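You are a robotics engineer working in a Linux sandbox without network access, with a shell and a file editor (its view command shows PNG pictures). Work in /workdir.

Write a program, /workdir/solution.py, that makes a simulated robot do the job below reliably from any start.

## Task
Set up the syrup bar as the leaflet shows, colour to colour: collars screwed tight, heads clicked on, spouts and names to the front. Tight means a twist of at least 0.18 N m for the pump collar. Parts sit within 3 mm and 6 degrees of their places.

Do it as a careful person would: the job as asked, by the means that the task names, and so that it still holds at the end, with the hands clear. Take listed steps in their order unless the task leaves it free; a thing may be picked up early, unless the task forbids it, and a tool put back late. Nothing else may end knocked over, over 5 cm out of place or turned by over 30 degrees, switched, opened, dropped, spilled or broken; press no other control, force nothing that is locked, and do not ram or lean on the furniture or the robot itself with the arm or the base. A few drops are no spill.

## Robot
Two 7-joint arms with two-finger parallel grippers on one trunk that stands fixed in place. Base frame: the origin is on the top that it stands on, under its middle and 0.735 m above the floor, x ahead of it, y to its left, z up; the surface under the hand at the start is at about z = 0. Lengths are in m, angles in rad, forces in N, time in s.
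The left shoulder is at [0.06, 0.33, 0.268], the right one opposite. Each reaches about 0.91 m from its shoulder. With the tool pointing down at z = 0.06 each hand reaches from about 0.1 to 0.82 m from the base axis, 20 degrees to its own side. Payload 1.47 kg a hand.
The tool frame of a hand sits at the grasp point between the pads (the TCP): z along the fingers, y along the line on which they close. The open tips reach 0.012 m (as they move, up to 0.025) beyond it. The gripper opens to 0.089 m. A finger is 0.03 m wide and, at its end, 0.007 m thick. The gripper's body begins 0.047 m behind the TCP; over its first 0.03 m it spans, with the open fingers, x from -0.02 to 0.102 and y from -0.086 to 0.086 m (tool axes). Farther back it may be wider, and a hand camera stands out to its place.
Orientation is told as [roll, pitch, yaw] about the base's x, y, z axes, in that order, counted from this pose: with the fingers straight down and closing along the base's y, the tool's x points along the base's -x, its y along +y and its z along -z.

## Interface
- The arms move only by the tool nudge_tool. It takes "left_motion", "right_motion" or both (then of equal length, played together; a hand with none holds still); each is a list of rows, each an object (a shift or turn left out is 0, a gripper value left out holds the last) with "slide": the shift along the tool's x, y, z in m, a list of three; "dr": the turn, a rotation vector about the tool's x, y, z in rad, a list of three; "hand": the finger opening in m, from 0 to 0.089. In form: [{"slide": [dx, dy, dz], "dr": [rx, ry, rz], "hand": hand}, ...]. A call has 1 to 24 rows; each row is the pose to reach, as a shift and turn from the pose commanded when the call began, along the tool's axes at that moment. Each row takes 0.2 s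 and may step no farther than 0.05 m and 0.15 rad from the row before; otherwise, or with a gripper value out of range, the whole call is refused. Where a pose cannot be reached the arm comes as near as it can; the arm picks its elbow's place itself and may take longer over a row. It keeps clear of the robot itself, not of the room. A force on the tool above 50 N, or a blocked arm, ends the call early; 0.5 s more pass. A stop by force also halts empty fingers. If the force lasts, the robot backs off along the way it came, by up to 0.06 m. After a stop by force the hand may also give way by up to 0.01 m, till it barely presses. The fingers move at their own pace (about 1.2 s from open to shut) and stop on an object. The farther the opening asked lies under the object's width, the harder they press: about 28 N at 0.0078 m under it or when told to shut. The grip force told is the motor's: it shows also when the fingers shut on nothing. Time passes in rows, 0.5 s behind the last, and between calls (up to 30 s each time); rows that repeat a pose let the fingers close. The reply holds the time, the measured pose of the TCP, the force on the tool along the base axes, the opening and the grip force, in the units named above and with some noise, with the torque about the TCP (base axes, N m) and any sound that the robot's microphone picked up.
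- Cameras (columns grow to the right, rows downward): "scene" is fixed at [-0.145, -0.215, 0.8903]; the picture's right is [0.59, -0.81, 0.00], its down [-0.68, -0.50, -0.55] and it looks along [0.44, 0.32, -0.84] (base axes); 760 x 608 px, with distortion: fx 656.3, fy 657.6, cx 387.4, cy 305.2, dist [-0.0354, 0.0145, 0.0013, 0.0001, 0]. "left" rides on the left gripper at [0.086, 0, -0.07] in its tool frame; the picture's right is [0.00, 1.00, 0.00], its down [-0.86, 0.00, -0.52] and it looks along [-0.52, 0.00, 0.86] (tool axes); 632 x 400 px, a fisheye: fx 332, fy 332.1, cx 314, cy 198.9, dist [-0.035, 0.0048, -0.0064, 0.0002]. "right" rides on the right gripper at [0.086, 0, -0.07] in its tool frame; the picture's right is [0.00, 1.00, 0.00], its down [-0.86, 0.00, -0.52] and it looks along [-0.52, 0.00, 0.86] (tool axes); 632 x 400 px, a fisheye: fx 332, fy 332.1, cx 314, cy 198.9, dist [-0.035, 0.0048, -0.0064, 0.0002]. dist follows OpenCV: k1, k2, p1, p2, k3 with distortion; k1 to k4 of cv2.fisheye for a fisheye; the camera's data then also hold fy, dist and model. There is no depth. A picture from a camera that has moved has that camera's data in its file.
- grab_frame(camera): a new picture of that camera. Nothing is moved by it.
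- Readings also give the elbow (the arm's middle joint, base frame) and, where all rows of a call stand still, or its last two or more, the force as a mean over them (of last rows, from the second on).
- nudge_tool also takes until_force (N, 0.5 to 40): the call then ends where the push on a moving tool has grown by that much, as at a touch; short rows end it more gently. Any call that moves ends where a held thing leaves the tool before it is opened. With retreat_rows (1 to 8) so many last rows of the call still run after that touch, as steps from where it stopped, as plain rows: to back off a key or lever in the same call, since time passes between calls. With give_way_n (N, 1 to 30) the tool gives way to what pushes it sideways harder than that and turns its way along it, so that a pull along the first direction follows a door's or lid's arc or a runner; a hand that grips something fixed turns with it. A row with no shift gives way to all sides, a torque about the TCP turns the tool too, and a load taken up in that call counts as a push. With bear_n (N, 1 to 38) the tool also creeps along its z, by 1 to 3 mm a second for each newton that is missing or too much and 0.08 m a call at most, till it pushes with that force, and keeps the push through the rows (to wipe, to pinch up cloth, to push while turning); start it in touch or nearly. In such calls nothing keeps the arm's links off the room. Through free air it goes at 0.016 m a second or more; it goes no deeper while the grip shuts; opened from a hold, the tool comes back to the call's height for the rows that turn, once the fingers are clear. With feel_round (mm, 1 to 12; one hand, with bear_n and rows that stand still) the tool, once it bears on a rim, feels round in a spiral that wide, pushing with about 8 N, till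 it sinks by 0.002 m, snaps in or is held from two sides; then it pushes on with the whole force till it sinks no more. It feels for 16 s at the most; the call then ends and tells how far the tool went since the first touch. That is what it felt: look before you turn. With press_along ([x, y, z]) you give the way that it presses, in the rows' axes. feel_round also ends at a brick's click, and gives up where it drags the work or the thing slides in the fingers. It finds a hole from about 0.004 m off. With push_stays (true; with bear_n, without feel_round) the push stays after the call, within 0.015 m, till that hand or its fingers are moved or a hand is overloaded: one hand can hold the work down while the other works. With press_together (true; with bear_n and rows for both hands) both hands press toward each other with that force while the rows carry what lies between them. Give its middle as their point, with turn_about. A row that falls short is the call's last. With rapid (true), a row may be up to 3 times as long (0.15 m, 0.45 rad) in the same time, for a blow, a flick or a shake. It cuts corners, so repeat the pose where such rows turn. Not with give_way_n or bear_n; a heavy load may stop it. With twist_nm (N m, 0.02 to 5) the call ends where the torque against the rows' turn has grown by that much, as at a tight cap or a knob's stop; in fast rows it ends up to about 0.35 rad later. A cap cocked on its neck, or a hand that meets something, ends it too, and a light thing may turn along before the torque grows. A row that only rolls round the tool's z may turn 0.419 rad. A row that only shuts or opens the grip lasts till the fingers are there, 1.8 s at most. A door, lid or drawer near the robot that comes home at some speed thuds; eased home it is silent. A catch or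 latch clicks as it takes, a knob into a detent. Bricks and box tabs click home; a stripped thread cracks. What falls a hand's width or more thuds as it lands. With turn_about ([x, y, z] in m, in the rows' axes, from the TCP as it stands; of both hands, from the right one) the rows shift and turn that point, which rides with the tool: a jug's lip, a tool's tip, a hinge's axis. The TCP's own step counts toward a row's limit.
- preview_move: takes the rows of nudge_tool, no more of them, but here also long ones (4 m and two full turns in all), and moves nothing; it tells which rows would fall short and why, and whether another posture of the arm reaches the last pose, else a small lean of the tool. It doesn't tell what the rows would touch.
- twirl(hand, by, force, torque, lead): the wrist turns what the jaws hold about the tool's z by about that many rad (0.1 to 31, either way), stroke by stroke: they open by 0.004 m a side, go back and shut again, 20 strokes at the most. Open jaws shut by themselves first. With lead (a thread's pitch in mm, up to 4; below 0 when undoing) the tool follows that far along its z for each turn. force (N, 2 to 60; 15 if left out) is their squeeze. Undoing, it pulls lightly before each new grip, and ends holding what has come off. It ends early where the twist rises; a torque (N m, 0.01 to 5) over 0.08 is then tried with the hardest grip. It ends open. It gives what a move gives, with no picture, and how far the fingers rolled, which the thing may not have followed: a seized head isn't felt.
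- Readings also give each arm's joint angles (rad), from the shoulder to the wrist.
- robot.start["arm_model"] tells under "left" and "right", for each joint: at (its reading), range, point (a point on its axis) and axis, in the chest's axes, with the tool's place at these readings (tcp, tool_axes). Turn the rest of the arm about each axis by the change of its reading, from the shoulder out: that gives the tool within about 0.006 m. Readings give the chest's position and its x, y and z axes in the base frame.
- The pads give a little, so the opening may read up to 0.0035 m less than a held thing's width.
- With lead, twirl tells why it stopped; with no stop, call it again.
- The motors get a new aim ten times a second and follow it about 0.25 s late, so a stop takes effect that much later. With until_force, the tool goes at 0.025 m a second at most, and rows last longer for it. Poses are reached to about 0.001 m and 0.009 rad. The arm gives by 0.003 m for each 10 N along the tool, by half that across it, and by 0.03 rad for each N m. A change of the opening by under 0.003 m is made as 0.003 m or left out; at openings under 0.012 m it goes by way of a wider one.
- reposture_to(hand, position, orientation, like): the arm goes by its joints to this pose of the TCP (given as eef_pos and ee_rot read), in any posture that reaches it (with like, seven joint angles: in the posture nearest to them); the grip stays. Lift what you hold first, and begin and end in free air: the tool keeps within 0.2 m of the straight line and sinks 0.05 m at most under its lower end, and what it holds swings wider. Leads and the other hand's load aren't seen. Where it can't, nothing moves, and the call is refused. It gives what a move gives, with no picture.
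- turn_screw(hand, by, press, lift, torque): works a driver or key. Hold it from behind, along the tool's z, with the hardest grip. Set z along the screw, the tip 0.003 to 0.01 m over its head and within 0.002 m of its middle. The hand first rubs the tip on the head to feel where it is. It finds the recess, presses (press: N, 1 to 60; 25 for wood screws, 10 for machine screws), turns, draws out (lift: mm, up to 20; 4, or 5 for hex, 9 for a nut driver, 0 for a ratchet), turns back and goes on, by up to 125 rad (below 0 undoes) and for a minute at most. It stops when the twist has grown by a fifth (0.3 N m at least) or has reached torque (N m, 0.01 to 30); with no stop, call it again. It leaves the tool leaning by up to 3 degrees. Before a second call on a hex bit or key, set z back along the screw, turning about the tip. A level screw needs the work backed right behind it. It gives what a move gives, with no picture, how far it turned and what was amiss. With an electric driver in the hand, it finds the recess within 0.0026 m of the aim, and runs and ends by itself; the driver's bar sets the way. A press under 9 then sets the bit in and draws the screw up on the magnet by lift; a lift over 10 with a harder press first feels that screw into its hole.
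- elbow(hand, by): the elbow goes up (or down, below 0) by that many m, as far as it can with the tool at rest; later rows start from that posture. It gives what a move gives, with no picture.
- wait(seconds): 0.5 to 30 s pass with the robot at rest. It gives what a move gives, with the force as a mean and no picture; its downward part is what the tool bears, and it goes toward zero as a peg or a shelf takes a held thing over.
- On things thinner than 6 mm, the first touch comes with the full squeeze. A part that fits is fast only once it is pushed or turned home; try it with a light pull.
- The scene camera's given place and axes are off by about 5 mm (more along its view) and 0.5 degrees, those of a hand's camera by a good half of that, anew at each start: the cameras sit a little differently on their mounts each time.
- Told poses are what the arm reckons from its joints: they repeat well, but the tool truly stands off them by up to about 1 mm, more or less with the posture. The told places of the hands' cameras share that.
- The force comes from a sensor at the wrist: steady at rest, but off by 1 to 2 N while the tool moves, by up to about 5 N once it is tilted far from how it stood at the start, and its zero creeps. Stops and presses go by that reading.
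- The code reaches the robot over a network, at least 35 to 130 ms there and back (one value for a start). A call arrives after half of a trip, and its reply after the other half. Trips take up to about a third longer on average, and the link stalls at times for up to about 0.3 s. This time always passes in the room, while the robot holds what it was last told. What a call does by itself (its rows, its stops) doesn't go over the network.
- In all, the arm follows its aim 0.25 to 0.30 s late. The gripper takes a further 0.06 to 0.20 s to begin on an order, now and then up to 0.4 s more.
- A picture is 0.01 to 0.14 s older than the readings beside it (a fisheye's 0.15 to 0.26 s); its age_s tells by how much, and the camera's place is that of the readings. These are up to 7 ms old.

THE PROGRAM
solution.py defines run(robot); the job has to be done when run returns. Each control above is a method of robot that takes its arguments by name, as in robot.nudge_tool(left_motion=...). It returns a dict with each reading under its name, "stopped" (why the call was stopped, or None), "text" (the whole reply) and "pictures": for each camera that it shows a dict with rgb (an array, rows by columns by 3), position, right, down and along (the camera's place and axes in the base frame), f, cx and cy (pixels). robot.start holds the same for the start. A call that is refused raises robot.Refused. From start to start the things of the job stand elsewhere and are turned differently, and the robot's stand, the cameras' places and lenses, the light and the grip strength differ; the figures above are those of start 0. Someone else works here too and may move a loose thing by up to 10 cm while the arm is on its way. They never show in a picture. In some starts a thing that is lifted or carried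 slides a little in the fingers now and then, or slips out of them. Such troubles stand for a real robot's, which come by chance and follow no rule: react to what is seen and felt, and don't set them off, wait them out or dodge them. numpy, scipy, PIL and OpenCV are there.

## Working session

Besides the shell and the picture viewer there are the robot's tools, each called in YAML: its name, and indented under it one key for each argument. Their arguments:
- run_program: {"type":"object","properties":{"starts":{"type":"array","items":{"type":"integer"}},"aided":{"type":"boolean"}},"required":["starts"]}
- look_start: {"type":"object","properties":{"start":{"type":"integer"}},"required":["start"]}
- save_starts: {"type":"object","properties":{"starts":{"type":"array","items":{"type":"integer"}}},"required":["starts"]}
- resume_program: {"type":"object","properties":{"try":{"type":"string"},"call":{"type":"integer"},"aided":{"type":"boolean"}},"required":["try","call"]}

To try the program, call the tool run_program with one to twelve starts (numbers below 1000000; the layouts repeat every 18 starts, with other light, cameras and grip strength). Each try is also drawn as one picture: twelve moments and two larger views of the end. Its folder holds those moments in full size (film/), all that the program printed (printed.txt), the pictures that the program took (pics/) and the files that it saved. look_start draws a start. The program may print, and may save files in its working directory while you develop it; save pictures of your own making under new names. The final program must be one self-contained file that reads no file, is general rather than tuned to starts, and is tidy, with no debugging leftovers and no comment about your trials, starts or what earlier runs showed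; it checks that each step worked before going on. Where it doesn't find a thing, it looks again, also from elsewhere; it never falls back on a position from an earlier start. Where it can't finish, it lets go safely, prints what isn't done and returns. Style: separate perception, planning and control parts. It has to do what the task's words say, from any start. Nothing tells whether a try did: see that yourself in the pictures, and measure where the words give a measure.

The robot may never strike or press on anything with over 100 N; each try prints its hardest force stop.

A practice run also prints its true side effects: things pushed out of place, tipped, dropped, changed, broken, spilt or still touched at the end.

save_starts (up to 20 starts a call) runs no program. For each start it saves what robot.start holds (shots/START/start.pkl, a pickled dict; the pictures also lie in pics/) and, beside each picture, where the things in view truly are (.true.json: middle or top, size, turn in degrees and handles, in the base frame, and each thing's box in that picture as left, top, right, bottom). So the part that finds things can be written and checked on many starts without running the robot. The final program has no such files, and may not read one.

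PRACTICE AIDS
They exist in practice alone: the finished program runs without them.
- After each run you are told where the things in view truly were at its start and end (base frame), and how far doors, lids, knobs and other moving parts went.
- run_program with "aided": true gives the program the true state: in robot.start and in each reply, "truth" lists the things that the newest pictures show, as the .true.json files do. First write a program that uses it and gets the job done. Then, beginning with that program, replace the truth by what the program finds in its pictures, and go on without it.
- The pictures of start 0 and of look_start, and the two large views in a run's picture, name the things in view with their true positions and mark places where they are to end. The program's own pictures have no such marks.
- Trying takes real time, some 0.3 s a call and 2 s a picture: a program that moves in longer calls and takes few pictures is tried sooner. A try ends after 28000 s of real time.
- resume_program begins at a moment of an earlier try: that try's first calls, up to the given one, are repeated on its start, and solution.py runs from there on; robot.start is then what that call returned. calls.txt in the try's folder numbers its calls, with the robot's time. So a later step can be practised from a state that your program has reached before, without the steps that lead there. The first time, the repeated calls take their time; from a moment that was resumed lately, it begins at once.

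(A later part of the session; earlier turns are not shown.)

```bash
cd /workdir && cat src/a_* src/b_* src/c_*
```

```text
"""Sets up the syrup bar: bottles, pumps, collars, heads and name cards go into the caddy."""
import contextlib
import itertools
from typing import NamedTuple

import cv2
import numpy as np
from scipy.spatial.distance import cdist
from scipy.spatial.transform import Rotation

# ======================================================================================
# Geometry: poses are 4 x 4 matrices, things are sets of rounded prisms
# ======================================================================================

UP = np.array([0.0, 0.0, 1.0])
TOOL_DOWN = np.diag([-1.0, 1.0, -1.0])


def pose_of(position=(0, 0, 0), turn=(0, 0, 0)):
    """A pose from a position and either a rotation vector or a rotation matrix."""
    pose = np.eye(4)
    pose[:3, :3] = turn if np.ndim(turn) == 2 else cv2.Rodrigues(np.array(turn, float))[0]
    pose[:3, 3] = position
    return pose


def flat_pose(x, y, yaw, z=0.0):
    return pose_of((x, y, z), (0, 0, yaw))


def shifted(pose, shift):
    return pose_of(shift) @ pose


def raised(pose, height):
    return shifted(pose, height * UP)


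def inverse(pose):
    return pose_of(-pose[:3, 3] @ pose[:3, :3], pose[:3, :3].T)


def carry(pose, points):
    return np.asarray(points, float) @ pose[:3, :3].T + pose[:3, 3]


def turn_of(pose):
    return Rotation.from_matrix(pose[..., :3, :3]).as_rotvec()


def yaw_of(pose):
    return np.arctan2(pose[1, 0], pose[0, 0])


def tilt_of(pose):
    return np.arccos(np.clip(pose[2, 2], -1, 1))


def wrap(angle, period=2 * np.pi):
    return (angle + period / 2) % period - period / 2


def length(vectors):
    return np.linalg.norm(vectors, axis=-1)


def unit(vectors):
    return vectors / (length(vectors)[..., None] + 1e-12)


def apart(a, b):
    return length(a[:3, 3] - b[:3, 3])


def level_axes(tool):
    """Axes with z up, y along the tool's closing line and x towards its camera."""
    across = unit(-tool[:3, 1] * [1, 1, 0])
    return np.column_stack([np.cross(across, UP), across, UP])


def angle_between(a, b):
    return length(turn_of(inverse(a) @ b))


class Solid:
    """A prism with rounded corners along the z of its frame. Painted ones are looked for."""

    least_points = 8        # round its outline in a picture

    def __init__(self, paint, size, frame, corner=0.0, bevel=(0.0, 0.0)):
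        self.paint, self.frame, self.corner = paint, frame, corner
        self.half = np.array(size) / 2
        arcs = np.linspace(0, np.pi / 2, 8 if corner else 1)
        angles = np.concatenate([arcs + k * np.pi / 2 for k in range(4)])
        signs = np.repeat([[1, 1], [-1, 1], [-1, -1], [1, -1]], len(arcs), axis=0)
        ring = (signs * (self.half[:2] - corner)
                + corner * np.column_stack([np.cos(angles), np.sin(angles)]))
        layers = [np.column_stack([ring * (1 - edge * (1 - np.cos(a)) / self.half[:2]),
                                   np.full(len(ring), end * (self.half[2] - edge * (1 - np.sin(a))))])
                  for end, edge in zip((-1, 1), bevel)
                  for a in np.linspace(0, np.pi / 2, 4 if edge else 1)]
        self.corners = carry(frame, np.vstack(layers))


def block(paint, width, depth, bottom, top, at=(0, 0), **rounding):
    return Solid(paint, (width, depth, top - bottom), pose_of((*at, (bottom + top) / 2)), **rounding)


def disc(paint, diameter, bottom, top, at=(0, 0), **rounding):
    return block(paint, diameter, diameter, bottom, top, at, corner=diameter / 2, **rounding)


def rod(paint, diameter, start, end, **rounding):
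    start, end = np.array(start, float), np.array(end, float)
    turn = Rotation.align_vectors([unit(end - start)], [UP])[0].as_matrix()
    return Solid(paint, (diameter, diameter, length(end - start)), pose_of((start + end) / 2, turn),
                 corner=diameter / 2, **rounding)


class Obstacles:
    """Many solids in the base frame, packed for distance and line-of-sight queries."""

    SIDES = np.array([[np.cos(a), np.sin(a), 0] for a in np.arange(8) * np.pi / 8] + [UP])

    def __init__(self, placed):
        """placed: pairs of a solid and the pose of its thing."""
        frames = np.array([pose @ solid.frame for solid, pose in placed]).reshape(-1, 4, 4)
        self.solids = [solid for solid, _ in placed]
        self.middle, self.axes = frames[:, :3, 3], frames[:, :3, :3]
        self.half = np.array([solid.half for solid in self.solids]).reshape(-1, 3)
        self.corner = np.array([solid.corner for solid in self.solids])

    def distance(self, points):
        """Signed distance from each of the points to the nearest solid."""
        flat = points.reshape(-1, 3)
        nearest = np.full(len(flat), 1.0)
        for middle, axes, half, corner in zip(self.middle, self.axes, self.half, self.corner):
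            offset = flat - middle
            near = np.flatnonzero(np.einsum('ij,ij->i', offset, offset) < (length(half) + 0.11) ** 2)
            over = np.abs(offset[near] @ axes) - half + [corner, corner, 0]
            side = length(np.maximum(over[:, :2], 0)) + np.minimum(over[:, :2].max(1), 0) - corner
            both = np.column_stack([side, over[:, 2]])
            gap = length(np.maximum(both, 0)) + np.minimum(both.max(1), 0)
            nearest[near] = np.minimum(nearest[near], gap)
        return nearest.reshape(points.shape[:-1])

    def entries(self, eye, points):
        """For each line of sight and solid: where it enters (1 is at the point), or inf."""
        rays = points - eye
        entry = np.full((len(points), len(self.solids)), np.inf)
        offset = self.middle - eye
        along = unit(rays) @ offset.T
        ray, k = np.nonzero(length(offset) ** 2 - np.maximum(along, 0) ** 2 < length(self.half) ** 2)
        rounded = self.corner[k, None] * (np.abs(self.SIDES[:, :2]).sum(1) - length(self.SIDES[:, :2]))
        reach = self.half[k] @ np.abs(self.SIDES).T - rounded
        start = np.einsum('ni,nij->nj', -offset[k], self.axes[k]) @ self.SIDES.T
        pace = np.einsum('ni,nij->nj', rays[ray], self.axes[k]) @ self.SIDES.T + 1e-12
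        near, far = (-reach - start) / pace, (reach - start) / pace
        first, last = np.minimum(near, far).max(1), np.maximum(near, far).min(1)
        hit = (first < last) & (last > 0)
        entry[ray[hit], k[hit]] = first[hit]
        return entry


# ======================================================================================
# The things of the job. Each frame has z up and the thing's front towards -y.
# ======================================================================================

COLOURS = ('yellow', 'red', 'green')
PLACES = (-0.08, 0.0, 0.08)          # along the caddy, left to right as seen from its front
POCKET, POCKET_Y, POCKET_FLOOR = 0.052, 0.0175, 0.014
SLOT_Y, SLOT_FLOOR = -0.0385, 0.024
CADDY_TOP, HEAD_TOP = 0.04, 0.0238
SEAT_HEIGHTS = {'bottle': POCKET_FLOOR, 'pump': 0.136, 'collar': 0.123, 'head': 0.167, 'card': SLOT_FLOOR}
KINDS = tuple(SEAT_HEIGHTS)          # in the leaflet's order
BENEATH = {'bottle': (), 'pump': ('bottle',), 'collar': ('pump', 'bottle'), 'head': ('pump', 'collar', 'bottle'),
           'card': ()}
PITCH = {'pump': 0.062, 'card': 0.08}     # in the rack and in the holder
RACK_TOP = 0.12
HOLDER_FLOOR, HOLDER_TOP = 0.005, 0.015
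LEAFLET_SIZE, LEAFLET_LEAN = (0.42, 0.302), 0.525


def shape_of(kind, paint):
    """The solids of a kind of thing. Parts have their origin where they bear on their seat."""
    if kind == 'bottle':
        return [block(paint, 0.0494, 0.0494, 0, 0.1, corner=0.0055, bevel=(0.002, 0.0095)),
                disc(paint, 0.028, 0.099, 0.122)]
    if kind == 'pump':
        return [disc(paint, 0.0258, 0, 0.003), disc(paint, 0.0145, 0.003, 0.0185, bevel=(0, 0.002)),
                disc('white', 0.008, 0.018, 0.0436), disc(paint, 0.0164, -0.029, 0, bevel=(0.001, 0)),
                disc('white', 0.0055, -0.108, -0.029)]
    if kind == 'held pump':     # the stem is in the fingers' shadow, and the tube's end tells how it hangs
        flange, neck, stem, body, tube = shape_of('pump', paint)
        end = disc('white', 0.0055, -0.1081, -0.105)
        stem.paint, end.least_points = 'any', 30
        return [flange, neck, stem, body, tube, end]
    if kind == 'collar':
        return [disc('black', 0.037, 0, 0.018, bevel=(0.001, 0.001))]
    if kind == 'head':
        return [disc(paint, 0.021, 0, 0.021), disc(paint, 0.026, 0.02, HEAD_TOP, bevel=(0.001, 0.002)),
                rod(paint, 0.0066, (0, -0.009, 0.018), (0, -0.04, 0.017)),
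                rod(paint, 0.0064, (0, -0.0388, 0.0175), (0, -0.0417, 0.01))]
    if kind == 'card':
        return [block(paint, 0.0518, 0.003, 0, 0.046)]
    if kind == 'caddy':
        def wall(left, right, front, back, corner=0.0):
            return block('walnut', right - left, back - front, POCKET_FLOOR, CADDY_TOP,
                         ((left + right) / 2, (front + back) / 2), corner=corner, bevel=(0, 0.001))
        front, back = POCKET_Y - POCKET / 2, POCKET_Y + POCKET / 2
        return [*[block('white', POCKET + 0.004, POCKET + 0.004, 0.013, POCKET_FLOOR, (x, POCKET_Y)) for x in PLACES],
                block(None, 0.256, 0.114, 0, 0.008, corner=0.011),
                block('walnut', 0.256, 0.114, 0.008, POCKET_FLOOR - 0.0002, corner=0.011),
                wall(-0.118, 0.118, -0.057, front), wall(-0.118, 0.118, back, 0.057),
                wall(-0.128, -0.08 - POCKET / 2, -0.057, 0.057, 0.011),
                wall(0.08 + POCKET / 2, 0.128, -0.057, 0.057, 0.011),
                wall(POCKET / 2 - 0.08, -POCKET / 2, -0.02, 0.05), wall(POCKET / 2, 0.08 - POCKET / 2, -0.02, 0.05),
                *[block('shade', 0.055, 0.006, CADDY_TOP, CADDY_TOP + 0.0002, (x, SLOT_Y)) for x in PLACES]]
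    if kind == 'fingertips':
        return [block('shade', width, thick, back, tip, (0, sign * y)) for sign in (-1, 1)
                for width, thick, y, back, tip in ((0.0276, 0.002, 0.0453, -0.012, 0.0096), (0.029, 0.006, 0.0493, -0.004, 0.0107))]
    if kind == 'rack':
        return [block(None, 0.176, 0.044, 0.112, RACK_TOP - 0.0002), block(None, 0.176, 0.068, 0, 0.004),
                *[block(None, 0.008, 0.044, 0, 0.112, (x, 0)) for x in (-0.084, 0.084)]]
    if kind == 'holder':
        return [block(None, 0.232, 0.038, 0, HOLDER_TOP)]
    if kind == 'leaflet':
        width, height = LEAFLET_SIZE
        sheet = pose_of(turn=(-LEAFLET_LEAN, 0, 0)) @ pose_of((0, 0.002, height / 2))
        return [Solid('white', (width, 0.004, height), sheet), block(None, width, 0.2, 0, 0.02, (0, 0.12))]
    if kind == 'wall':
        return [block(None, 4.0, 1.0, 0, 2.0, (0, 0.5))]
    return []


class Thing:
    """Something in the room and where it is believed to be."""

    def __init__(self, kind, colour=None, pose=None, held=False):
        self.kind, self.colour, self.pose = kind, colour, pose
        self.solids = shape_of('held pump' if held and kind == 'pump' else kind, colour)

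    def __str__(self):
        return f'{self.colour} {self.kind}' if self.colour else self.kind

    def placed(self):
        return [] if self.pose is None else [(solid, self.pose) for solid in self.solids]


def names(things):
    return ', '.join(map(str, things))


def obstacles_of(things):
    return Obstacles([placed for thing in things for placed in thing.placed()])


def seat_of(kind, colour, caddy):
    """Where a part of this kind and colour belongs, for a pose of the caddy."""
    return caddy @ pose_of((PLACES[COLOURS.index(colour)], SLOT_Y if kind == 'card' else POCKET_Y, SEAT_HEIGHTS[kind]))


# ======================================================================================
# The robot's body: kinematics, and balls that cover it
# ======================================================================================

SIDES = ('left', 'right')
MIRROR = {'left': -1, 'right': 1}
SHOULDER = {'left': np.array([0.06, 0.33, 0.268]), 'right': np.array([0.06, -0.33, 0.268])}
LINK_STEPS = np.array([[0, 0, 0], [0, 0, 0], [0, 0, 0.293], [0.0525, 0, 0], [-0.0775, 0, 0.3425],
                       [0, 0, 0], [-0.076, 0, 0.097], [0, 0, 0.1498]])
JOINT_RANGE = np.array([[-3.054, -2.02, -3.054, -0.05, -3.054, -1.658, -3.054],
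                        [3.054, 2.06, 3.054, 3.159, 3.054, 3.107, 3.054]])
JOINT_SPARE = np.array([[0.2, 0.05, 0.2, 0.65, 0.2, 0.1, 0.2], [0.2, 0.05, 0.2, 0.03, 0.2, 0.1, 0.2]])
TOOL = 8
WIDE_OPEN = 0.089

# link, x, y, z, radius
LINK_BALLS = np.array([
    (0, 0, 0, -.245, .06), (0, 0, 0, -.19, .055), (0, 0, 0, -.14, .052),
    (1, 0, 0, -.09, .05), (1, 0, 0, -.04, .05), (1, 0, 0, 0, .052), (1, 0, .035, 0, .052),
    (2, 0, .08, 0, .056), (2, 0, .08, .06, .048), (2, 0, .06, .115, .052), (2, 0, 0, .125, .052),
    (2, 0, 0, .17, .05),
    (3, 0, 0, -.07, .05), (3, .005, 0, -.02, .05), (3, .0525, .005, 0, .05), (3, .0525, -.04, 0, .048),
    (4, 0, -.085, 0, .052), (4, -.03, -.085, .045, .045), (4, -.06, -.075, .085, .048),
    (4, -.0775, 0, .1, .05), (4, -.0775, -.03, .09, .05), (4, -.0775, 0, .16, .048),
    (5, 0, 0, -.14, .046), (5, 0, -.04, -.11, .03), (5, 0, -.075, -.075, .028), (5, 0, -.075, 0, .04),
    (5, 0, -.075, -.04, .03),
    (6, 0, -.025, 0, .042), (6, 0, .015, 0, .046), (6, -.076, 0, -.015, .046), (6, -.076, 0, .035, .044),
    (6, -.076, 0, .075, .042),
    (8, 0, 0, -.066, .023), (8, 0, 0, -.098, .031), (8, 0, .048, -.165, .012), (8, .055, 0, -.108, .012),
    *[(8, x, sign * y, z, radius) for sign in (-1, 1)
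      for x, y, z, radius in ((0, .03, -.066, .023), (0, .022, -.098, .031), (0, .008, -.135, .04),
                              (-.043, .01, -.091, .016), (-.043, .01, -.108, .016), (.091, .006, -.083, .021))]])
MAST_BALLS = np.array([(0, 0, .025, .052), (.04, 0, .075, .035), (-.05, 0, .075, .035), (-.125, .01, .8, .075)]
                      + [(-.16 * t, 0, .09 + .63 * t, .028) for t in np.linspace(0, 1, 16)])
FEET = np.array([(0, 0, 0, 0.06)] + [(*SHOULDER[side][:2], 0, 0.07) for side in SIDES])


def joint_turn(axis, angles):
    """Rotation matrices about y (axis 1) or z (axis 2)."""
    a, b = (2, 0) if axis == 1 else (0, 1)
    turn = np.zeros(np.shape(angles) + (3, 3))
    turn[..., axis, axis] = 1
    turn[..., a, a] = turn[..., b, b] = np.cos(angles)
    turn[..., b, a] = np.sin(angles)
    turn[..., a, b] = -turn[..., b, a]
    return turn


def link_frames(side, joints):
    """Origins and axes of the base, the seven links and the tool, for any array of postures."""
    joints = np.asarray(joints, float)
    origins = [np.broadcast_to(SHOULDER[side], joints.shape[:-1] + (3,))]
    axes = [np.broadcast_to(np.eye(3), joints.shape[:-1] + (3, 3))]
    for i in range(7):
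        origins.append(origins[-1] + axes[-1] @ LINK_STEPS[i])
        axes.append(axes[-1] @ (joint_turn(1, joints[..., i]) if i % 2
                                else joint_turn(2, MIRROR[side] * joints[..., i])))
    origins.append(origins[-1] + axes[-1] @ LINK_STEPS[7])
    axes.append(axes[-1] * [-1, -1, 1])
    return np.stack(origins, -2), np.stack(axes, -3)


def tool_at(side, joints):
    origins, axes = link_frames(side, joints)
    return pose_of(origins[TOOL], axes[TOOL])


def postures_for(side, tools):
    """Joint angles for tool poses, with the elbow up and in the arm's plane, and which of them are valid."""
    tools = np.asarray(tools)
    wrist = tools[:, :3, 3] - (LINK_STEPS[6, 2] + LINK_STEPS[7, 2]) * tools[:, :3, 2] - SHOULDER[side]
    heading, out, high = np.arctan2(wrist[:, 1], wrist[:, 0]), length(wrist[:, :2]) + LINK_STEPS[6, 0], wrist[:, 2]
    upper, fore = LINK_STEPS[2] + LINK_STEPS[3], LINK_STEPS[4]
    span = np.hypot(out, high)

    def lean(link, other, sign):
        cosine = (link @ link + span ** 2 - other @ other) / (2 * length(link) * span)
        return np.arctan2(out, high) + sign * np.arccos(np.clip(cosine, -1, 0.999)) - np.arctan2(link[0], link[2])

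    shoulder, elbow, zero = lean(upper, fore, -1), lean(fore, upper, 1), 0 * span
    roll = heading - np.arctan2(tools[:, 0, 1], -tools[:, 1, 1])
    joints = np.column_stack([MIRROR[side] * heading, shoulder, zero, elbow - shoulder, zero, np.pi - elbow,
                              MIRROR[side] * roll])
    for _ in range(12):
        origins, axes = link_frames(side, joints)
        miss = np.hstack([tools[:, :3, 3] - origins[:, TOOL],
                          turn_of(tools[:, :3, :3] @ axes[:, TOOL].transpose(0, 2, 1))])
        hinges = np.stack([axes[:, i + 1, :, 1] if i % 2 else MIRROR[side] * axes[:, i + 1, :, 2] * (i != 2)
                           for i in range(7)], 1)
        effect = np.dstack([np.cross(hinges, origins[:, TOOL:] - origins[:, 1:TOOL]), hinges])
        step = (effect @ np.linalg.solve(effect.transpose(0, 2, 1) @ effect + 1e-5 * np.eye(6), miss[..., None]))[..., 0]
        joints += step / np.maximum(1, np.abs(step).max(1, keepdims=True) / 0.4)
    joints[:, 6] = wrap(joints[:, 6])
    return joints, in_range(joints) & (length(miss) < 1e-3)


def in_range(joints):
    return np.all((joints > JOINT_RANGE[0] + JOINT_SPARE[0]) & (joints < JOINT_RANGE[1] - JOINT_SPARE[1]), axis=1)


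def fingertip(gap):
    """How far the fingers reach beyond the tool's origin."""
    return np.interp(gap, [0, 0.037, 0.052, 0.07, WIDE_OPEN], [0.025, 0.0245, 0.0225, 0.0185, 0.012])


def finger_solids(gap):
    """The fingers and their knuckles in the tool's frame."""
    tip = fingertip(gap)
    return [block('finger', width, thick, tip - back, tip - front, (0, sign * (gap / 2 + inset + thick / 2)))
            for sign in (-1, 1)
            for width, inset, thick, back, front in ((0.03, 0, 0.008, 0.045, 0), (0.02, 0.002, 0.013, 0.06, 0.022),
                                                     (0.024, 0.002, 0.032, 0.09, 0.052))]


def arm_balls(side, joints, extra=()):
    """Middles and radii of the balls that cover an arm, and of extra ones that ride on its tool."""
    balls = np.vstack([LINK_BALLS, *[(TOOL, *ball) for ball in extra]])
    balls[balls[:, 0] < TOOL, 2] *= MIRROR[side]
    origins, axes = link_frames(side, joints)
    links = balls[:, 0].astype(int)
    return origins[..., links, :] + (axes[..., links, :, :] @ balls[:, 1:4, None])[..., 0], balls[:, 4]


def body_solids(postures, gaps, camera):
    """The robot as solids with their poses, as far as it can hide things from a camera."""
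    placed = [(disc(None, 2 * r, -r, r), pose_of(at)) for *at, r in MAST_BALLS]
    for side in SIDES:
        middles, radii = arm_balls(side, postures[side])
        placed += [(disc(None, 2 * r, -r, r), pose_of(at)) for at, r, link in zip(middles, radii, LINK_BALLS[:, 0])
                   if side != camera or link < 6]
        placed += [(solid, tool_at(side, postures[side])) for solid in finger_solids(gaps[side])]
    return placed
```

```bash
cd /workdir && cat src/d_*
```

```text
# ======================================================================================
# Perception: pictures, outlines of models in them, fits and searches
# ======================================================================================

def ramp(values, low, high):
    return np.clip((values - low) / (high - low), 0, 1)


# How much a pixel looks like a paint, from its logarithmic red/green, green/blue and brightness
# relative to the wood of the table.
PAINTS = {
    'red': lambda rg, gb, light: ramp(rg - 0.25 * np.maximum(gb, 0), 0.12, 0.28),
    'green': lambda rg, gb, light: ramp(np.minimum(0.75 * gb, 0) - rg, 0.14, 0.32),
    'yellow': lambda rg, gb, light: np.interp(gb - 1.5 * np.maximum(np.abs(rg) - 0.17, 0), (-0.2, 0.1, 0.3), (-0.6, 0, 1)),
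    'black': lambda rg, gb, light: np.maximum(
        ramp(-gb, 0.14, 0.28) * ramp(-light, -0.2, 0.15) * ramp(-rg, -0.05, 0.08),
        ramp(-light, 0.65, 1.15) * ramp(-np.abs(rg + 0.08), -0.3, -0.2)),
    'white': lambda rg, gb, light: ramp(-gb, 0.1, 0.22) * ramp(light, -0.6, -0.3) * ramp(-np.abs(rg + 0.2), -0.3, -0.2),
    'wood': lambda rg, gb, light: ramp(-np.hypot(1.5 * rg, gb), -0.25, -0.12),
    'walnut': lambda rg, gb, light: 2.5 * np.clip(0.5 * rg - light, -0.5, 1.2),
    'shade': lambda rg, gb, light: -2.5 * light,
    'any': lambda rg, gb, light: 0 * light,
}
CELL = 0.004
TABLE_GRID = np.stack(np.meshgrid(np.arange(240) * CELL - 0.1, np.arange(384) * CELL - 0.56, indexing='ij'), -1)
MOUNT_SLACK = (0.004, 0.004, 0.004, 0.01, 0.01, 0.01)
EDGES_PER_VIEW = 25      # more edge points of one thing in one view than this tell nothing new
SHOWN_ABOVE = {'card': HOLDER_TOP + 0.001, 'pump': RACK_TOP - 0.001}      # where they stand upright


class View:
    """A picture, its camera, and the parts of the robot that may hide things in it."""

    def __init__(self, picture, mount, robot_solids, fingertips=None):
        self.told = pose_of(picture['position'],
                            Rotation.from_matrix(np.column_stack(
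                                [picture['right'], picture['down'], picture['along']])).as_matrix())
        self.mount, self.robot_solids, self.fingertips = mount, robot_solids, fingertips
        self.fisheye = picture.get('model') == 'fisheye'
        self.focal = np.array([picture['f'], picture.get('fy', picture['f'])])
        self.centre = np.array([picture['cx'], picture['cy']])
        self.dist = np.array(picture.get('dist', np.zeros(5)), float)
        self.rgb = cv2.GaussianBlur(np.asarray(picture['rgb'], np.float32), (0, 0), 0.7)
        self.size = np.array(self.rgb.shape[1::-1])
        logs = np.log(self.rgb + 8)
        tones = np.dstack([logs[..., 0] - logs[..., 1], logs[..., 1] - logs[..., 2], logs[..., 1]])
        self.tones = tones - self.wood_tone(tones[::3, ::3].reshape(-1, 3))
        self.maps = {}

    @staticmethod
    def wood_tone(tones):
        wood = np.array([0.26, 0.37, 4.75], np.float32)
        for width in (0.16, 0.12, 0.1):
            near = tones[(length(tones[:, :2] - wood[:2]) < width) & (tones[:, 2] > 4.0)]
            if len(near) > 300:
                wood = np.median(near, axis=0)
        return wood

    @property
    def pose(self):
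        return self.told @ self.mount

    def paint(self, name):
        if name not in self.maps:
            self.maps[name] = PAINTS[name](*np.moveaxis(self.tones, 2, 0)).astype(np.float32)
        return self.maps[name]

    def project(self, points):
        """Pixels of points; those behind or far beside the camera land well outside the picture."""
        pose, k = self.pose, self.dist
        local = (points - pose[:3, 3]) @ pose[:3, :3]
        radius = length(local[..., :2])[..., None] + 1e-12
        angle = np.arctan2(radius, local[..., 2:])
        if self.fisheye:
            t = angle ** 2
            flat = local[..., :2] / radius * angle * (1 + t * (k[0] + t * (k[1] + t * (k[2] + t * k[3]))))
        else:
            flat = local[..., :2] / radius * np.tan(np.minimum(angle, 1.0))
            t = (flat ** 2).sum(-1, keepdims=True)
            flat = (flat * (1 + t * (k[0] + t * (k[1] + t * k[4])) + 2 * (flat @ k[[3, 2]])[..., None])
                    + t * k[[3, 2]])
        return self.centre + self.focal * np.where(angle < 1.05, flat, 3.0)

    def on_level(self, pixels, height):
        """Where the lines of sight of pixels meet a level plane."""
        undistort = cv2.fisheye.undistortPoints if self.fisheye else cv2.undistortPoints
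        flat = undistort(((pixels - self.centre) / self.focal).reshape(-1, 1, 2), np.eye(3), self.dist)[:, 0]
        rays = np.column_stack([flat, np.ones(len(flat))]) @ self.pose[:3, :3].T
        return self.pose[:3, 3] + rays * (height - self.pose[2, 3]) / np.minimum(rays[:, 2:], -1e-3)

    def shows(self, pixels):
        return np.all((pixels > 3) & (pixels < self.size - 4), axis=-1)

    def sample(self, image, pixels):
        """Values of an image at a two-dimensional array of pixels."""
        return cv2.remap(image, pixels.astype(np.float32), None, cv2.INTER_LINEAR, borderMode=cv2.BORDER_REPLICATE)


class Outline:
    """The points of a thing's silhouette that should show as edges in a view."""

    def __init__(self, thing, pose, view, scenery, spacing=3.0):
        eye, above = view.pose[:3, 3], SHOWN_ABOVE.get(thing.kind, -1) if tilt_of(pose) < 0.5 else -1
        traces = {k: self.trace(carry(pose, solid.corners), eye, spacing / view.focal[0], solid.least_points)
                  for k, solid in enumerate(thing.solids) if solid.paint}
        points, outward = (np.vstack(part) for part in zip(*traces.values()))
        source = np.concatenate([[k] * len(trace[0]) for k, trace in traces.items()])
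        paints = np.array([str(solid.paint) for solid in thing.solids])[source]
        outward *= length(points - eye)[:, None] / view.focal[0]
        own = Obstacles([(solid, pose) for solid in thing.solids])
        free = self.unhidden(own, eye, points + 1.5 * outward, paints, source) & (points[:, 2] > above)
        self.whole = max(free.sum(), 1)
        free &= view.shows(view.project(points))
        for step in (0.0, 3.0, -3.0):
            free[free] = self.unhidden(scenery, eye, (points + step * outward)[free], paints[free])
        self.view, self.points, self.paints = view, points[free], paints[free]
        self.close = ramp(-length(self.points - eye), -0.25, -0.19)      # from near by, an edge of any colour tells
        self.pixels = view.project(self.points)
        self.slopes = np.stack([view.project(self.points + 1e-4 * axis) - self.pixels
                                for axis in np.eye(3)], -1) / 1e-4
        tangents = np.einsum('nij,nj->ni', self.slopes, np.cross(self.points - eye, outward[free]))
        self.normals = unit(tangents[:, ::-1] * [1, -1])

    @staticmethod
    def trace(corners, eye, spacing, least):
        """Points round a convex body as seen from the eye, and the way out from it at each."""
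        ahead = unit(corners.mean(0) - eye)
        across = unit(np.cross(ahead, [0.1, 0.9, 0.4]))
        local = (corners - eye) @ np.column_stack([across, np.cross(ahead, across), ahead])
        flat = local[:, :2] / np.maximum(local[:, 2:], 0.01)
        ring = corners[cv2.convexHull(flat.astype(np.float32), returnPoints=False)[:, 0]]
        ring = np.vstack([ring, ring[:1]])
        rays = unit(ring - eye)
        run = np.concatenate([[0], np.cumsum(length(np.diff(rays, axis=0)))])
        count = int(np.clip(run[-1] / spacing, least, 150))
        marks = (np.arange(count) + 0.5) * run[-1] / count
        side = np.searchsorted(run, marks) - 1
        points = np.column_stack([np.interp(marks, run, ring[:, i]) for i in range(3)])
        return points, unit(np.cross(rays[side + 1], rays[side]))

    @staticmethod
    def unhidden(obstacles, eye, points, paints, source=None):
        """Nothing stands before the points, and what lies behind them has another paint."""
        if not obstacles.solids:
            return np.ones(len(points), bool)
        entry = obstacles.entries(eye, points)
        if source is not None:
            entry[np.arange(len(points)), source] = np.inf
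        first = entry.min(1)
        behind = np.array([str(solid.paint) for solid in obstacles.solids])[entry.argmin(1)]
        alike = (behind == paints) | (behind == 'finger') & (paints == 'black')
        return np.isinf(first) | ((1 - first) * length(points - eye) < 0.004) & ~alike

    def contrast(self, pixels, width=2.0):
        """How much more each point's paint shows inside than outside; pixels is (points, tries, 2)."""
        result = np.zeros(pixels.shape[:2])
        for name in set(self.paints):
            mine, image = self.paints == name, self.view.paint(name)
            step = width * self.normals[mine, None]
            result[mine] = self.view.sample(image, pixels[mine] - step) - self.view.sample(image, pixels[mine] + step)
        return np.clip(result, -0.5, 1)

    def edges(self, reach):
        """How far out from each point its edge lies in the picture (pixels), and how clearly."""
        steps = np.arange(-reach - 1, reach + 1.25, 0.5)
        line = self.pixels[:, None] + steps[:, None] * self.normals[:, None]
        tangents = self.normals[:, None, ::-1] * [1, -1]
        colours = sum(self.view.sample(self.view.rgb, line + k * tangents) for k in (-1, 0, 1)) / 3
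        change = length(colours[:, 2:] - colours[:, :-2])
        peaks = (change[:, 1:-1] >= change[:, :-2]) & (change[:, 1:-1] > change[:, 2:])
        clear = (ramp(change[:, 1:-1] / (length(colours[:, 2:-2]) + 30), 0.01, 0.07)
                 * np.maximum(self.contrast(line[:, 2:-2]), 0.4 * self.close[:, None] * (reach <= 3)) * peaks)
        best = (clear * change[:, 1:-1] ** 0.5 * np.exp(-0.5 * (steps[2:-2] / reach) ** 2)).argmax(1)
        rows = np.arange(len(best))
        before, top, after = (change[rows, best + k] for k in range(3))
        between = (after - before) / np.maximum(2 * (2 * top - before - after), 1e-6)
        return steps[best + 2] + 0.5 * np.clip(between, -0.5, 0.5), clear[rows, best]

    def effect(self, frame):
        """Pixels that the points move outward for shifts along and turns about the axes of a frame."""
        pull = np.einsum('ni,nij->nj', self.normals, self.slopes)
        return np.hstack([pull @ frame[:3, :3], np.cross(self.points - frame[:3, 3], pull) @ frame[:3, :3]])


def scenery_for(thing, view, things):
    if thing is not None and thing is view.fingertips:
        return Obstacles([])
    return Obstacles(view.robot_solids + [placed for other in things if other is not thing for placed in other.placed()])


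def adjust(movable, views, things, slack, mounts=(), reaches=(6, 4, 3, 2, 2), pivot=None):
    """Moves things, and camera mounts, until the outlines lie on the edges in the views.

    slack: how far a thing may be off along and about its own origin's base axes (six numbers).
    With a pivot, the things move as one body, along and about the axes of that pose.
    """
    bodies = [[thing] for thing in movable] if pivot is None else [movable]
    spread = np.array(list(slack) * len(bodies) + list(MOUNT_SLACK) * len(mounts)) + 1e-9
    moved = np.zeros(len(spread))
    sights = [(k, thing, view) for k, body in enumerate(bodies) for thing in body for view in views]
    sights += [(None, view.fingertips, view) for view in views if mounts and view.fingertips]
    for reach in reaches:
        frames = [pose_of(body[0].pose[:3, 3]) if pivot is None else pivot for body in bodies]
        rows, misses, weights = [], [], []
        for k, thing, view in sights:
            outline = Outline(thing, thing.pose, view, scenery_for(thing, view, things))
            if len(outline.points) < 8:
                continue
            row = np.zeros((len(outline.points), len(spread)))
            if k is not None:
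                row[:, 6 * k:6 * k + 6] = outline.effect(frames[k])
            for m, mount in enumerate(mounts, len(bodies)):
                if view.mount is mount:
                    row[:, 6 * m:6 * m + 6] = -outline.effect(view.pose)
            miss, clear = outline.edges(reach)
            rows.append(row * spread)
            misses.append(miss)
            weights.append(clear * min(1.0, EDGES_PER_VIEW / len(miss)))
        if not rows:
            return
        rows, misses, weights = np.vstack(rows), np.concatenate(misses), np.concatenate(weights)
        step = np.zeros(len(spread))
        for scale in np.geomspace(reach, reach / 4, 5):
            weighted = rows.T * weights / (1 + ((misses - rows @ step) / scale) ** 2) ** 2
            step = np.linalg.solve(weighted @ rows + np.eye(len(step)), weighted @ misses - moved)
        moved += step
        changes = [pose_of(*np.split(part, 2)) for part in (step * spread).reshape(-1, 6)]
        for body, frame, change in zip(bodies, frames, changes):
            for thing in body:
                thing.pose = frame @ change @ inverse(frame) @ thing.pose
        for mount, change in zip(mounts, changes[len(bodies):]):
            mount[:] = mount @ change


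def support(thing, views, things):
    """The share of a thing's outline that shows as it should, and how many whole outlines were in view."""
    shown = seen = 0.0
    for view in views:
        outline = Outline(thing, thing.pose, view, scenery_for(thing, view, things))
        if len(outline.points):
            shown += outline.edges(2)[1].sum() / outline.whole
            seen += len(outline.points) / outline.whole
    return shown / max(seen, 1e-6), seen


def top_view(views, things, paint, height):
    """The paint on a level over the table, averaged over the views, and how many views see each cell.

    Cells that known things hide, or behind which they show that paint, are not seen.
    """
    points = np.dstack([TABLE_GRID, np.full(TABLE_GRID.shape[:2], height)])
    sparse = points[1::3, 1::3]
    total, count = np.zeros((2, *points.shape[:2]), np.float32)
    for view in views:
        pixels, scenery = view.project(points), scenery_for(None, view, things)
        limits = [np.inf if solid.paint == paint else 0.99 for solid in scenery.solids]
        clear = view.shows(pixels[1::3, 1::3])
        clear[clear] = np.all(scenery.entries(view.pose[:3, 3], sparse[clear]) >= limits, axis=1)
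        seen = view.shows(pixels) & clear.repeat(3, 0).repeat(3, 1)
        total += seen * np.clip(view.sample(view.paint(paint), pixels), 0, 1)
        count += seen
    return total / np.maximum(count, 1), count


def footprint_filter(solids, rest):
    """A filter for top views: positive under the solids in this rest, negative on a rim round them."""
    shapes = [carry(rest, solid.corners)[:, 1::-1] for solid in solids]
    half = int(np.abs(np.vstack(shapes)).max() / CELL) + 7
    under = np.zeros((2 * half + 1, 2 * half + 1), np.uint8)
    for corners in shapes:
        cv2.fillConvexPoly(under, cv2.convexHull(np.round(corners / CELL + half).astype(np.int32)), 1)
    rim = cv2.dilate(under, np.ones((11, 11))) - cv2.dilate(under, np.ones((3, 3)))
    return under / under.sum() - rim / rim.sum()


def guesses(thing, views, things, rests, allowed, most=5):
    """Yields poses for each spot at which the top view shows the thing's first paint in about its shape."""
    solids = [solid for solid in thing.solids if solid.paint == thing.solids[0].paint]
    paint, count = top_view(views, things, solids[0].paint, carry(rests[0], solids[0].corners)[:, 2].mean())
    paint *= count / (count + 1)
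    scores = np.array([cv2.filter2D(paint, -1, footprint_filter(solids, rest)) for rest in rests]) * allowed
    least = max(0.04, 0.3 * scores.max())
    for _ in range(most):
        _, i, j = np.unravel_index(scores.argmax(), scores.shape)
        here = scores[:, max(i - 2, 0):i + 3, max(j - 2, 0):j + 3].max((1, 2))
        if here.max() < least:
            return
        yield [shifted(rests[k], (*TABLE_GRID[i, j], 0)) for k in np.argsort(-here)[:8] if here[k] > 0.6 * here.max()]
        scores[:, length(TABLE_GRID - TABLE_GRID[i, j]) < 0.045] = 0


def best_match(thing, views, things, poses, span=0.02, axes=np.eye(3)[:2]):
    """The pose, near one of those given, whose outline has the best contrast in the views; and its score."""
    steps = np.linspace(-span, span, 17)
    shifts = np.stack(np.meshgrid(steps, steps, indexing='ij'), -1).reshape(-1, 2) @ axes
    sceneries = [scenery_for(thing, view, things) for view in views]
    best = 0.0, None
    for pose in poses:
        total, seen = np.zeros((17, 17)), 0.0
        for view, scenery in zip(views, sceneries):
            if not view.shows(view.project(carry(pose, thing.solids[0].corners))).any():
                continue
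            scale = view.focal[0] / apart(view.pose, pose)
            outline = Outline(thing, pose, view, scenery, max(3.0, span * scale / 4))
            if len(outline.points):
                pixels = outline.pixels[:, None] + (outline.slopes @ shifts.T).transpose(0, 2, 1)
                score = outline.contrast(pixels, max(2.0, span * scale / 8)).sum(0).reshape(17, 17) / outline.whole
                total += 0.8 * cv2.dilate(score, np.ones((3, 3))) + 0.2 * score
                seen += len(outline.points) / outline.whole
        total *= 1 - 0.1 * length(shifts).reshape(17, 17) / span
        if total.max() / (seen + 0.3) > best[0]:
            best = total.max() / (seen + 0.3), shifted(pose, shifts[total.argmax()])
    return best


def find_wall(views, things, facing):
    """The pose of the wall that ends the table in about this direction, or None."""
    wood, count = top_view(views, things, 'wood', 0.0)
    known = cv2.erode((count > 0).astype(np.uint8), np.ones((5, 5))) > 0
    slope = np.dstack(np.gradient(cv2.GaussianBlur(wood, (0, 0), 1)))[known]
    best = 0.15 / CELL, None
    for angle in facing + np.radians(np.arange(-15, 15.5, 0.5)):
        normal = np.array([np.cos(angle), np.sin(angle)])
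        cells = np.maximum(TABLE_GRID[known] @ normal / CELL, 0).round().astype(int)
        drop = np.convolve(np.bincount(cells, -slope @ normal), np.ones(5), 'same')
        drop[:int(0.5 / CELL)] = 0
        if drop.max() > best[0]:
            best = drop.max(), flat_pose(*(normal * drop.argmax() * CELL), angle - np.pi / 2)
    return best[1]
```

```bash
cd /workdir && cat src/e_* src/g_*
```

```text
# ======================================================================================
# Perception: what is known about the room
# ======================================================================================

def turns(count, period, origin=(0, 0, 0)):
    return [flat_pose(0, 0, k * period / count) @ pose_of(origin) for k in range(count)]


def facing_robot(pose):
    return pose @ flat_pose(0, 0, np.pi * (pose[:3, 1] @ pose[:3, 3] < 0))


# How things stand before they are picked up, in the order in which they are looked for.
RESTS = {'caddy': turns(72, 2 * np.pi, (0, -POCKET_Y, 0)), 'bottle': turns(6, np.pi / 2),
         'card': turns(18, np.pi, HOLDER_FLOOR * UP), 'head': turns(24, 2 * np.pi),
         'pump': turns(1, 0, RACK_TOP * UP), 'collar': turns(1, 0)}
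ON_ITS_FOOT = (0.006, 0.006, 0, 0, 0, 0.15)
NEARLY_KNOWN = (0.003, 0.003, 0, 0, 0, 0.08)
IN_ITS_ROW = (0.003, 0.003, 0, 0, 0, 0)
ON_ITS_SEAT = (0.002, 0.002, 0.003, 0, 0, 0.15)
HELD_FAST = (0.0006, 0.0005, 0.0005, 0, 0, 0)
SLIPPED = (0.003, 0.0005, 0.003, 0.005, 0.1, 0)
TWISTING = {'head': 0.05, 'card': 0.01}     # how far these may turn between the pads unnoticed
RECOGNISED, STILL_THERE = 0.4, 0.28      # the shares of an outline that have to show


class Scene:
    """The things in the room. Those that are not found, or are in a hand, have no pose."""

    def __init__(self):
        self.leaflet, self.caddy, self.rack, self.holder = map(Thing, ('leaflet', 'caddy', 'rack', 'holder'))
        self.walls = {facing: Thing('wall') for facing in (0, np.pi / 2, -np.pi / 2)}
        self.parts = {kind: {colour: Thing(kind, colour) for colour in COLOURS} for kind in SEAT_HEIGHTS}
        self.loose = [self.caddy] + [part for kind in list(RESTS)[1:] for part in self.parts[kind].values()]
        self.fixtures = [self.leaflet, self.rack, self.holder, *self.walls.values()]
        self.stands = {'pump': self.rack, 'card': self.holder}
        self.last_seen = {}
        self.homes = {}     # where things stood before a hand slid them
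        self.snags = []     # tool poses on the way to which the present step has gone wrong

    @property
    def things(self):
        return self.loose + self.fixtures + self.snags

    def others(self, thing):
        return [each for each in self.things if each is not thing]

    def supports(self, part):
        return [self.parts[kind][part.colour] for kind in BENEATH[part.kind]] or [self.caddy]

    def seat(self, part):
        """Where a part belongs: squared to the caddy, and in line with the parts beneath it."""
        seat, beneath = seat_of(part.kind, part.colour, self.caddy.pose), self.supports(part)[0]
        if beneath is not self.caddy:
            seat[:2, 3] = beneath.pose[:2, 3]
        return seat

    def is_seated(self, thing):
        return (thing.kind in SEAT_HEIGHTS and thing.pose is not None and self.caddy.pose is not None
                and apart(thing.pose, seat_of(thing.kind, thing.colour, self.caddy.pose)) < 0.012)

    def lose(self, *things):
        """Forgets where things are; with the caddy, also where the parts in it are."""
        if self.caddy in things:
            things += tuple(filter(self.is_seated, self.loose))
        for thing in things:
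            if thing.pose is not None:
                self.last_seen[thing], thing.pose = thing.pose, None

    def missing(self):
        return [thing for thing in self.loose if thing.pose is None]

    def find_room(self, views):
        if self.leaflet.pose is None:
            anchors = itertools.product(np.arange(0.38, 0.63, 0.08), np.arange(-0.2, 0.3, 0.08),
                                        np.radians(np.arange(-114, -65, 4)))
            self.leaflet.pose = best_match(self.leaflet, views, [], [flat_pose(*anchor) for anchor in anchors], 0.048)[1]
        if self.leaflet.pose is not None:
            adjust([self.leaflet], [view for view in views if view.fisheye], [], (0.02, 0.02, 0, 0, 0, 0.1), reaches=(8, 4))
        for facing, wall in self.walls.items():
            wall.pose = find_wall(views, [self.leaflet], facing)

    def free_cells(self):
        """The cells of the table on which a thing that is not yet found may stand."""
        cells = np.insert(TABLE_GRID[1::3, 1::3], 2, 0.015, axis=2)
        solid = [thing for thing in self.things if thing not in self.stands.values()]
        free = ((obstacles_of(solid).distance(cells) > 0.004)
                & (obstacles_of(self.walls.values()).distance(cells) > 0.02)
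                & (gaps_between(cells, 0, FEET) > 0) & (cells[..., 0] > 0))
        return free.repeat(3, 0).repeat(3, 1)

    def find(self, thing, views, least=RECOGNISED):
        """Looks for a thing all over the table, where it was last seen and where it belongs."""
        thing.pose, best = None, (0.0, None)
        spots = list(guesses(thing, views, self.things, RESTS[thing.kind], self.free_cells()))
        if thing in self.last_seen:
            spots.append([self.last_seen[thing]])
            if self.caddy.pose is not None:
                spots.append([seat_of(thing.kind, thing.colour, self.caddy.pose)])
        for poses in spots:
            thing.pose = best_match(thing, views, self.things, poses, 0.016)[1]
            if thing.pose is not None:
                adjust([thing], views, self.things, ON_ITS_FOOT, reaches=(5, 3, 2))
                share, seen = support(thing, views, self.things)
                thing.score = share, seen  #D
                if share > least and seen > 0.5 and share * seen / (seen + 1) > best[0]:
                    best = share * seen / (seen + 1), thing.pose
        thing.pose = best[1]
        if thing.pose is not None and thing.kind in self.stands:
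            self.place_stand(thing.kind)

    def place_stand(self, kind):
        """The rack and the holder stand under their rows of three. Cards face the robot, square to their row."""
        stand = self.stands[kind]
        row = [part for part in self.parts[kind].values()
               if part.pose is not None and abs(part.pose[2, 3] - RESTS[kind][0][2, 3]) < 0.001]
        spots = np.array([part.pose[:2, 3] for part in row])
        if len(row) == 3 and abs(cdist(spots, spots).max() - 2 * PITCH[kind]) < 0.015:
            along = np.linalg.svd(spots - spots.mean(0))[2][0]
            stand.pose = facing_robot(flat_pose(*spots.mean(0), np.arctan2(along[1], along[0])))
        for card in row if kind == 'card' else ():
            in_row = stand.pose is not None and abs((inverse(stand.pose) @ card.pose)[1, 3]) < 0.008
            card.pose = pose_of(card.pose[:3, 3], stand.pose[:3, :3]) if in_row else facing_robot(card.pose)

    def survey(self, views, mounts):
        """Finds what is missing, then fits all things and the cameras' mounts together; twice over."""
        for least in (0.7 * RECOGNISED, RECOGNISED):
            for thing in self.loose:
                if thing.pose is None or support(thing, views, self.things)[0] < 0.5:
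                    self.find(thing, views, least)
            adjust([thing for thing in self.loose if thing.pose is not None], views, self.things, ON_ITS_FOOT, mounts)
            for kind in self.stands:
                self.place_stand(kind)

    def refit(self, body, views, slack=None):
        """Fits things that stand together to close views; tells whether the newest view still shows them."""
        before = [thing.pose for thing in body]
        slack = slack or (IN_ITS_ROW if body[0].kind == 'card' else NEARLY_KNOWN)
        adjust(body, views, self.things, slack, reaches=(9, 6, 4, 3, 2, 2), pivot=pose_of(body[0].pose[:3, 3]))
        shares, seen = np.array([support(thing, views[-1:], self.things) for thing in body]).T
        DBG.fit(body, views, shares, seen)  #D
        if seen.max() > 0.25 and shares @ seen > STILL_THERE * seen.sum():
            return True
        for thing, pose in zip(body, before):
            thing.pose = pose
        return seen.max() <= 0.25

    def gone(self, things, view):
        """Those of the things that the view should show well and doesn't."""
        lost = []
        for thing in things:
            before = thing.pose
            adjust([thing], [view], self.things, NEARLY_KNOWN, reaches=(6, 3))
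            share, seen = support(thing, [view], self.things)
            thing.pose = before
            if seen > 0.6 and share < 0.5 * STILL_THERE:
                lost.append(thing)
        return lost

    def fit_held(self, part, tool, views, slack, twisting):
        pads = pose_of(carry(tool, GRIPS[part.kind].pad), level_axes(tool))
        slack = slack[:5] + (twisting * TWISTING.get(part.kind, 0),)
        adjust([part], views, self.things, slack, reaches=(4, 3, 2, 2), pivot=pads)

    def track_held(self, load, in_hand, tool, view):
        """A held part's refined pose in the tool's frame, and the share of its outline that the hand's view confirms."""
        part = Thing(load.kind, load.colour, tool @ in_hand, held=True)
        self.fit_held(part, tool, [view], HELD_FAST, 1)
        outline = Outline(part, part.pose, view, scenery_for(part, view, self.things))
        ends = np.abs(outline.normals[:, 0]) < 0.85       # the edges along the fingers stay when it slips
        agreement = 0.0
        if ends.any():
            miss, clear = outline.edges(3)
            agreement = np.mean(((np.abs(miss) < 1.8) & (clear > 0.3))[ends])
        DBG.fit([part], [view], [agreement], [0], 'held')  #D
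        view.robot_solids = view.robot_solids + part.placed()
        return inverse(tool) @ part.pose, agreement

    def locate_held(self, load, in_hand, tool, views):
        """The pose in the tool's frame of a part that may have slid, swung and twisted between the pads, or None."""
        part = Thing(load.kind, load.colour, held=True)
        pads = pose_of(carry(tool, GRIPS[part.kind].pad), level_axes(tool))
        slips = [pads @ pose_of((0, 0, -0.01), (0, swing, twist)) @ inverse(pads) @ tool @ in_hand
                 for swing in np.linspace(-0.6, 0.6, 21)
                 for twist in (np.linspace(-0.3, 0.3, 5) if part.kind in TWISTING else [0])]
        part.pose = best_match(part, views, self.things, slips, 0.02, pads[:3, [0, 2]].T)[1]
        if part.pose is None:
            return None
        for _ in range(2):
            self.fit_held(part, tool, views, SLIPPED, 5)
        DBG.fit([part], views, *[support(part, [view], self.things)[:1] for view in (views[0], views[-1])], 'shown')  #D
        return inverse(tool) @ part.pose if support(part, views, self.things)[0] > STILL_THERE else None


# ======================================================================================
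# Control: the moves of one arm, and pictures
# ======================================================================================

class Trouble(Exception):
    """A step did not go as it should."""


class Arm:
    """One arm with its latest readings, its camera's mount and what it holds."""

    def __init__(self, robot, side):
        self.robot, self.side = robot, side
        self.mount = np.eye(4)      # the camera's true pose in the frame of its told pose
        self.hold = None
        self.read(robot.start)

    def read(self, reply):
        position, angles, self.joints, self.force, self.gap = (
            np.array(reply[f'{self.side}_{name}'], float)
            for name in ('eef_pos', 'ee_rot', 'joint angles', 'wrist_force', 'finger_gap'))
        self.pose = pose_of(position, Rotation.from_euler('xyz', angles).as_matrix() @ TOOL_DOWN)
        DBG.reply(reply)  #D
        return reply

    def call(self, control, **arguments):
        try:
            return self.read(control(**arguments))
        except self.robot.Refused as refusal:
            raise Trouble(f'a move of the {self.side} arm was refused: {refusal}') from refusal

    def nudge(self, rows, **options):
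        return self.call(self.robot.nudge_tool, **{f'{self.side}_motion': rows}, **options)

    def move(self, target, step=0.03, **options):
        """Goes straight to a tool pose; returns why it stopped early, if it did."""
        change = inverse(self.pose) @ target
        slide, turn = change[:3, 3], turn_of(change)
        count = int(min(max(length(slide) / step, length(turn) / min(10 * step, 0.1)) + 1, 24))
        return self.nudge([{'slide': (share * slide).tolist(), 'dr': (share * turn).tolist()}
                           for share in np.arange(1, count + 1) / count], **options)['stopped']

    def go(self, target, **options):
        """A move that has to arrive."""
        stopped = self.move(target, **options)
        if stopped or apart(self.pose, target) > 0.008:
            raise Trouble(f'the {self.side} hand did not get through: {stopped or "out of reach"}')

    def push(self, shift):
        """Shifts the commanded pose along the base axes, whatever the tool bears on; returns the reply."""
        count = int(length(shift) / 0.02 + 1)
        return self.nudge([{'slide': (share * shift @ self.pose[:3, :3]).tolist()}
                           for share in np.arange(1, count + 1) / count])

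    def grip(self, opening):
        self.nudge([{'hand': float(opening)}])

    def reposture(self, posture):
        """Goes to a posture by the joints; tells whether the robot took the order."""
        tool = tool_at(self.side, posture)
        angles = Rotation.from_matrix(tool[:3, :3] @ TOOL_DOWN).as_euler('xyz')
        try:
            reply = self.read(self.robot.reposture_to(
                hand=self.side, position=tool[:3, 3].tolist(), orientation=angles.tolist(), like=posture.tolist()))
        except self.robot.Refused:
            DBG.say('REFUSED', self.side, self.joints, posture.round(2))  #D
            return False
        if reply['stopped']:
            raise Trouble(f'the {self.side} arm was stopped: {reply["stopped"]}')
        return True

    def follow(self, postures):
        """Passes through postures. Where the robot finds no way by itself, the tool is led part of it."""
        for posture in postures:
            for between in np.linspace(self.joints, posture, 5)[1:]:
                if self.reposture(posture):
                    break
                self.go(tool_at(self.side, between))

    def twirl(self, **options):
        return self.call(self.robot.twirl, hand=self.side, **options)

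    def rest(self):
        """Stands still for a moment; returns the mean force on the tool."""
        self.call(self.robot.wait, seconds=0.5)
        return self.force

    def riding(self):
        """Balls that cover the fingers and what they hold."""
        return finger_balls(self.gap) + (load_balls(self.hold.part, self.hold.in_hand) if self.hold else [])

    def still_holds(self):
        """The held part still stops the fingers, if only with a thinner place."""
        return self.gap > GRIPS[self.hold.part.kind].squeeze + 0.002

    def is_low(self):
        return headroom(self.pose, self.riding()) > 0.004

    def rise(self):
        if self.is_low():
            self.go(raised(self.pose, headroom(self.pose, self.riding())))

    def release(self, thing):
        self.grip(GRIPS[thing.kind].opening)
        self.hold = None
        self.go(raised(self.pose, 0.03), step=0.01)


class Hold:
    """A part in a hand."""

    def __init__(self, part, in_hand, way_back):
        self.part, self.in_hand, self.way_back = part, in_hand, way_back
        self.agreement = 0.83       # how well the hand's camera should show it while it has not slipped
        self.in_doubt = False
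        self.misses = 0


def view_from(picture, camera, arms):
    """A view from a picture that was taken with the arms as they stand."""
    solids = body_solids({side: arm.joints for side, arm in arms.items()},
                         {side: arm.gap for side, arm in arms.items()}, camera)
    DBG.picture(picture, camera, arms)  #D
    if camera not in arms:
        return View(picture, np.eye(4), solids)
    arm = arms[camera]
    fingertips = Thing('fingertips', pose=arm.pose) if arm.gap > WIDE_OPEN - 0.001 else None
    return View(picture, arm.mount, solids, fingertips)
```

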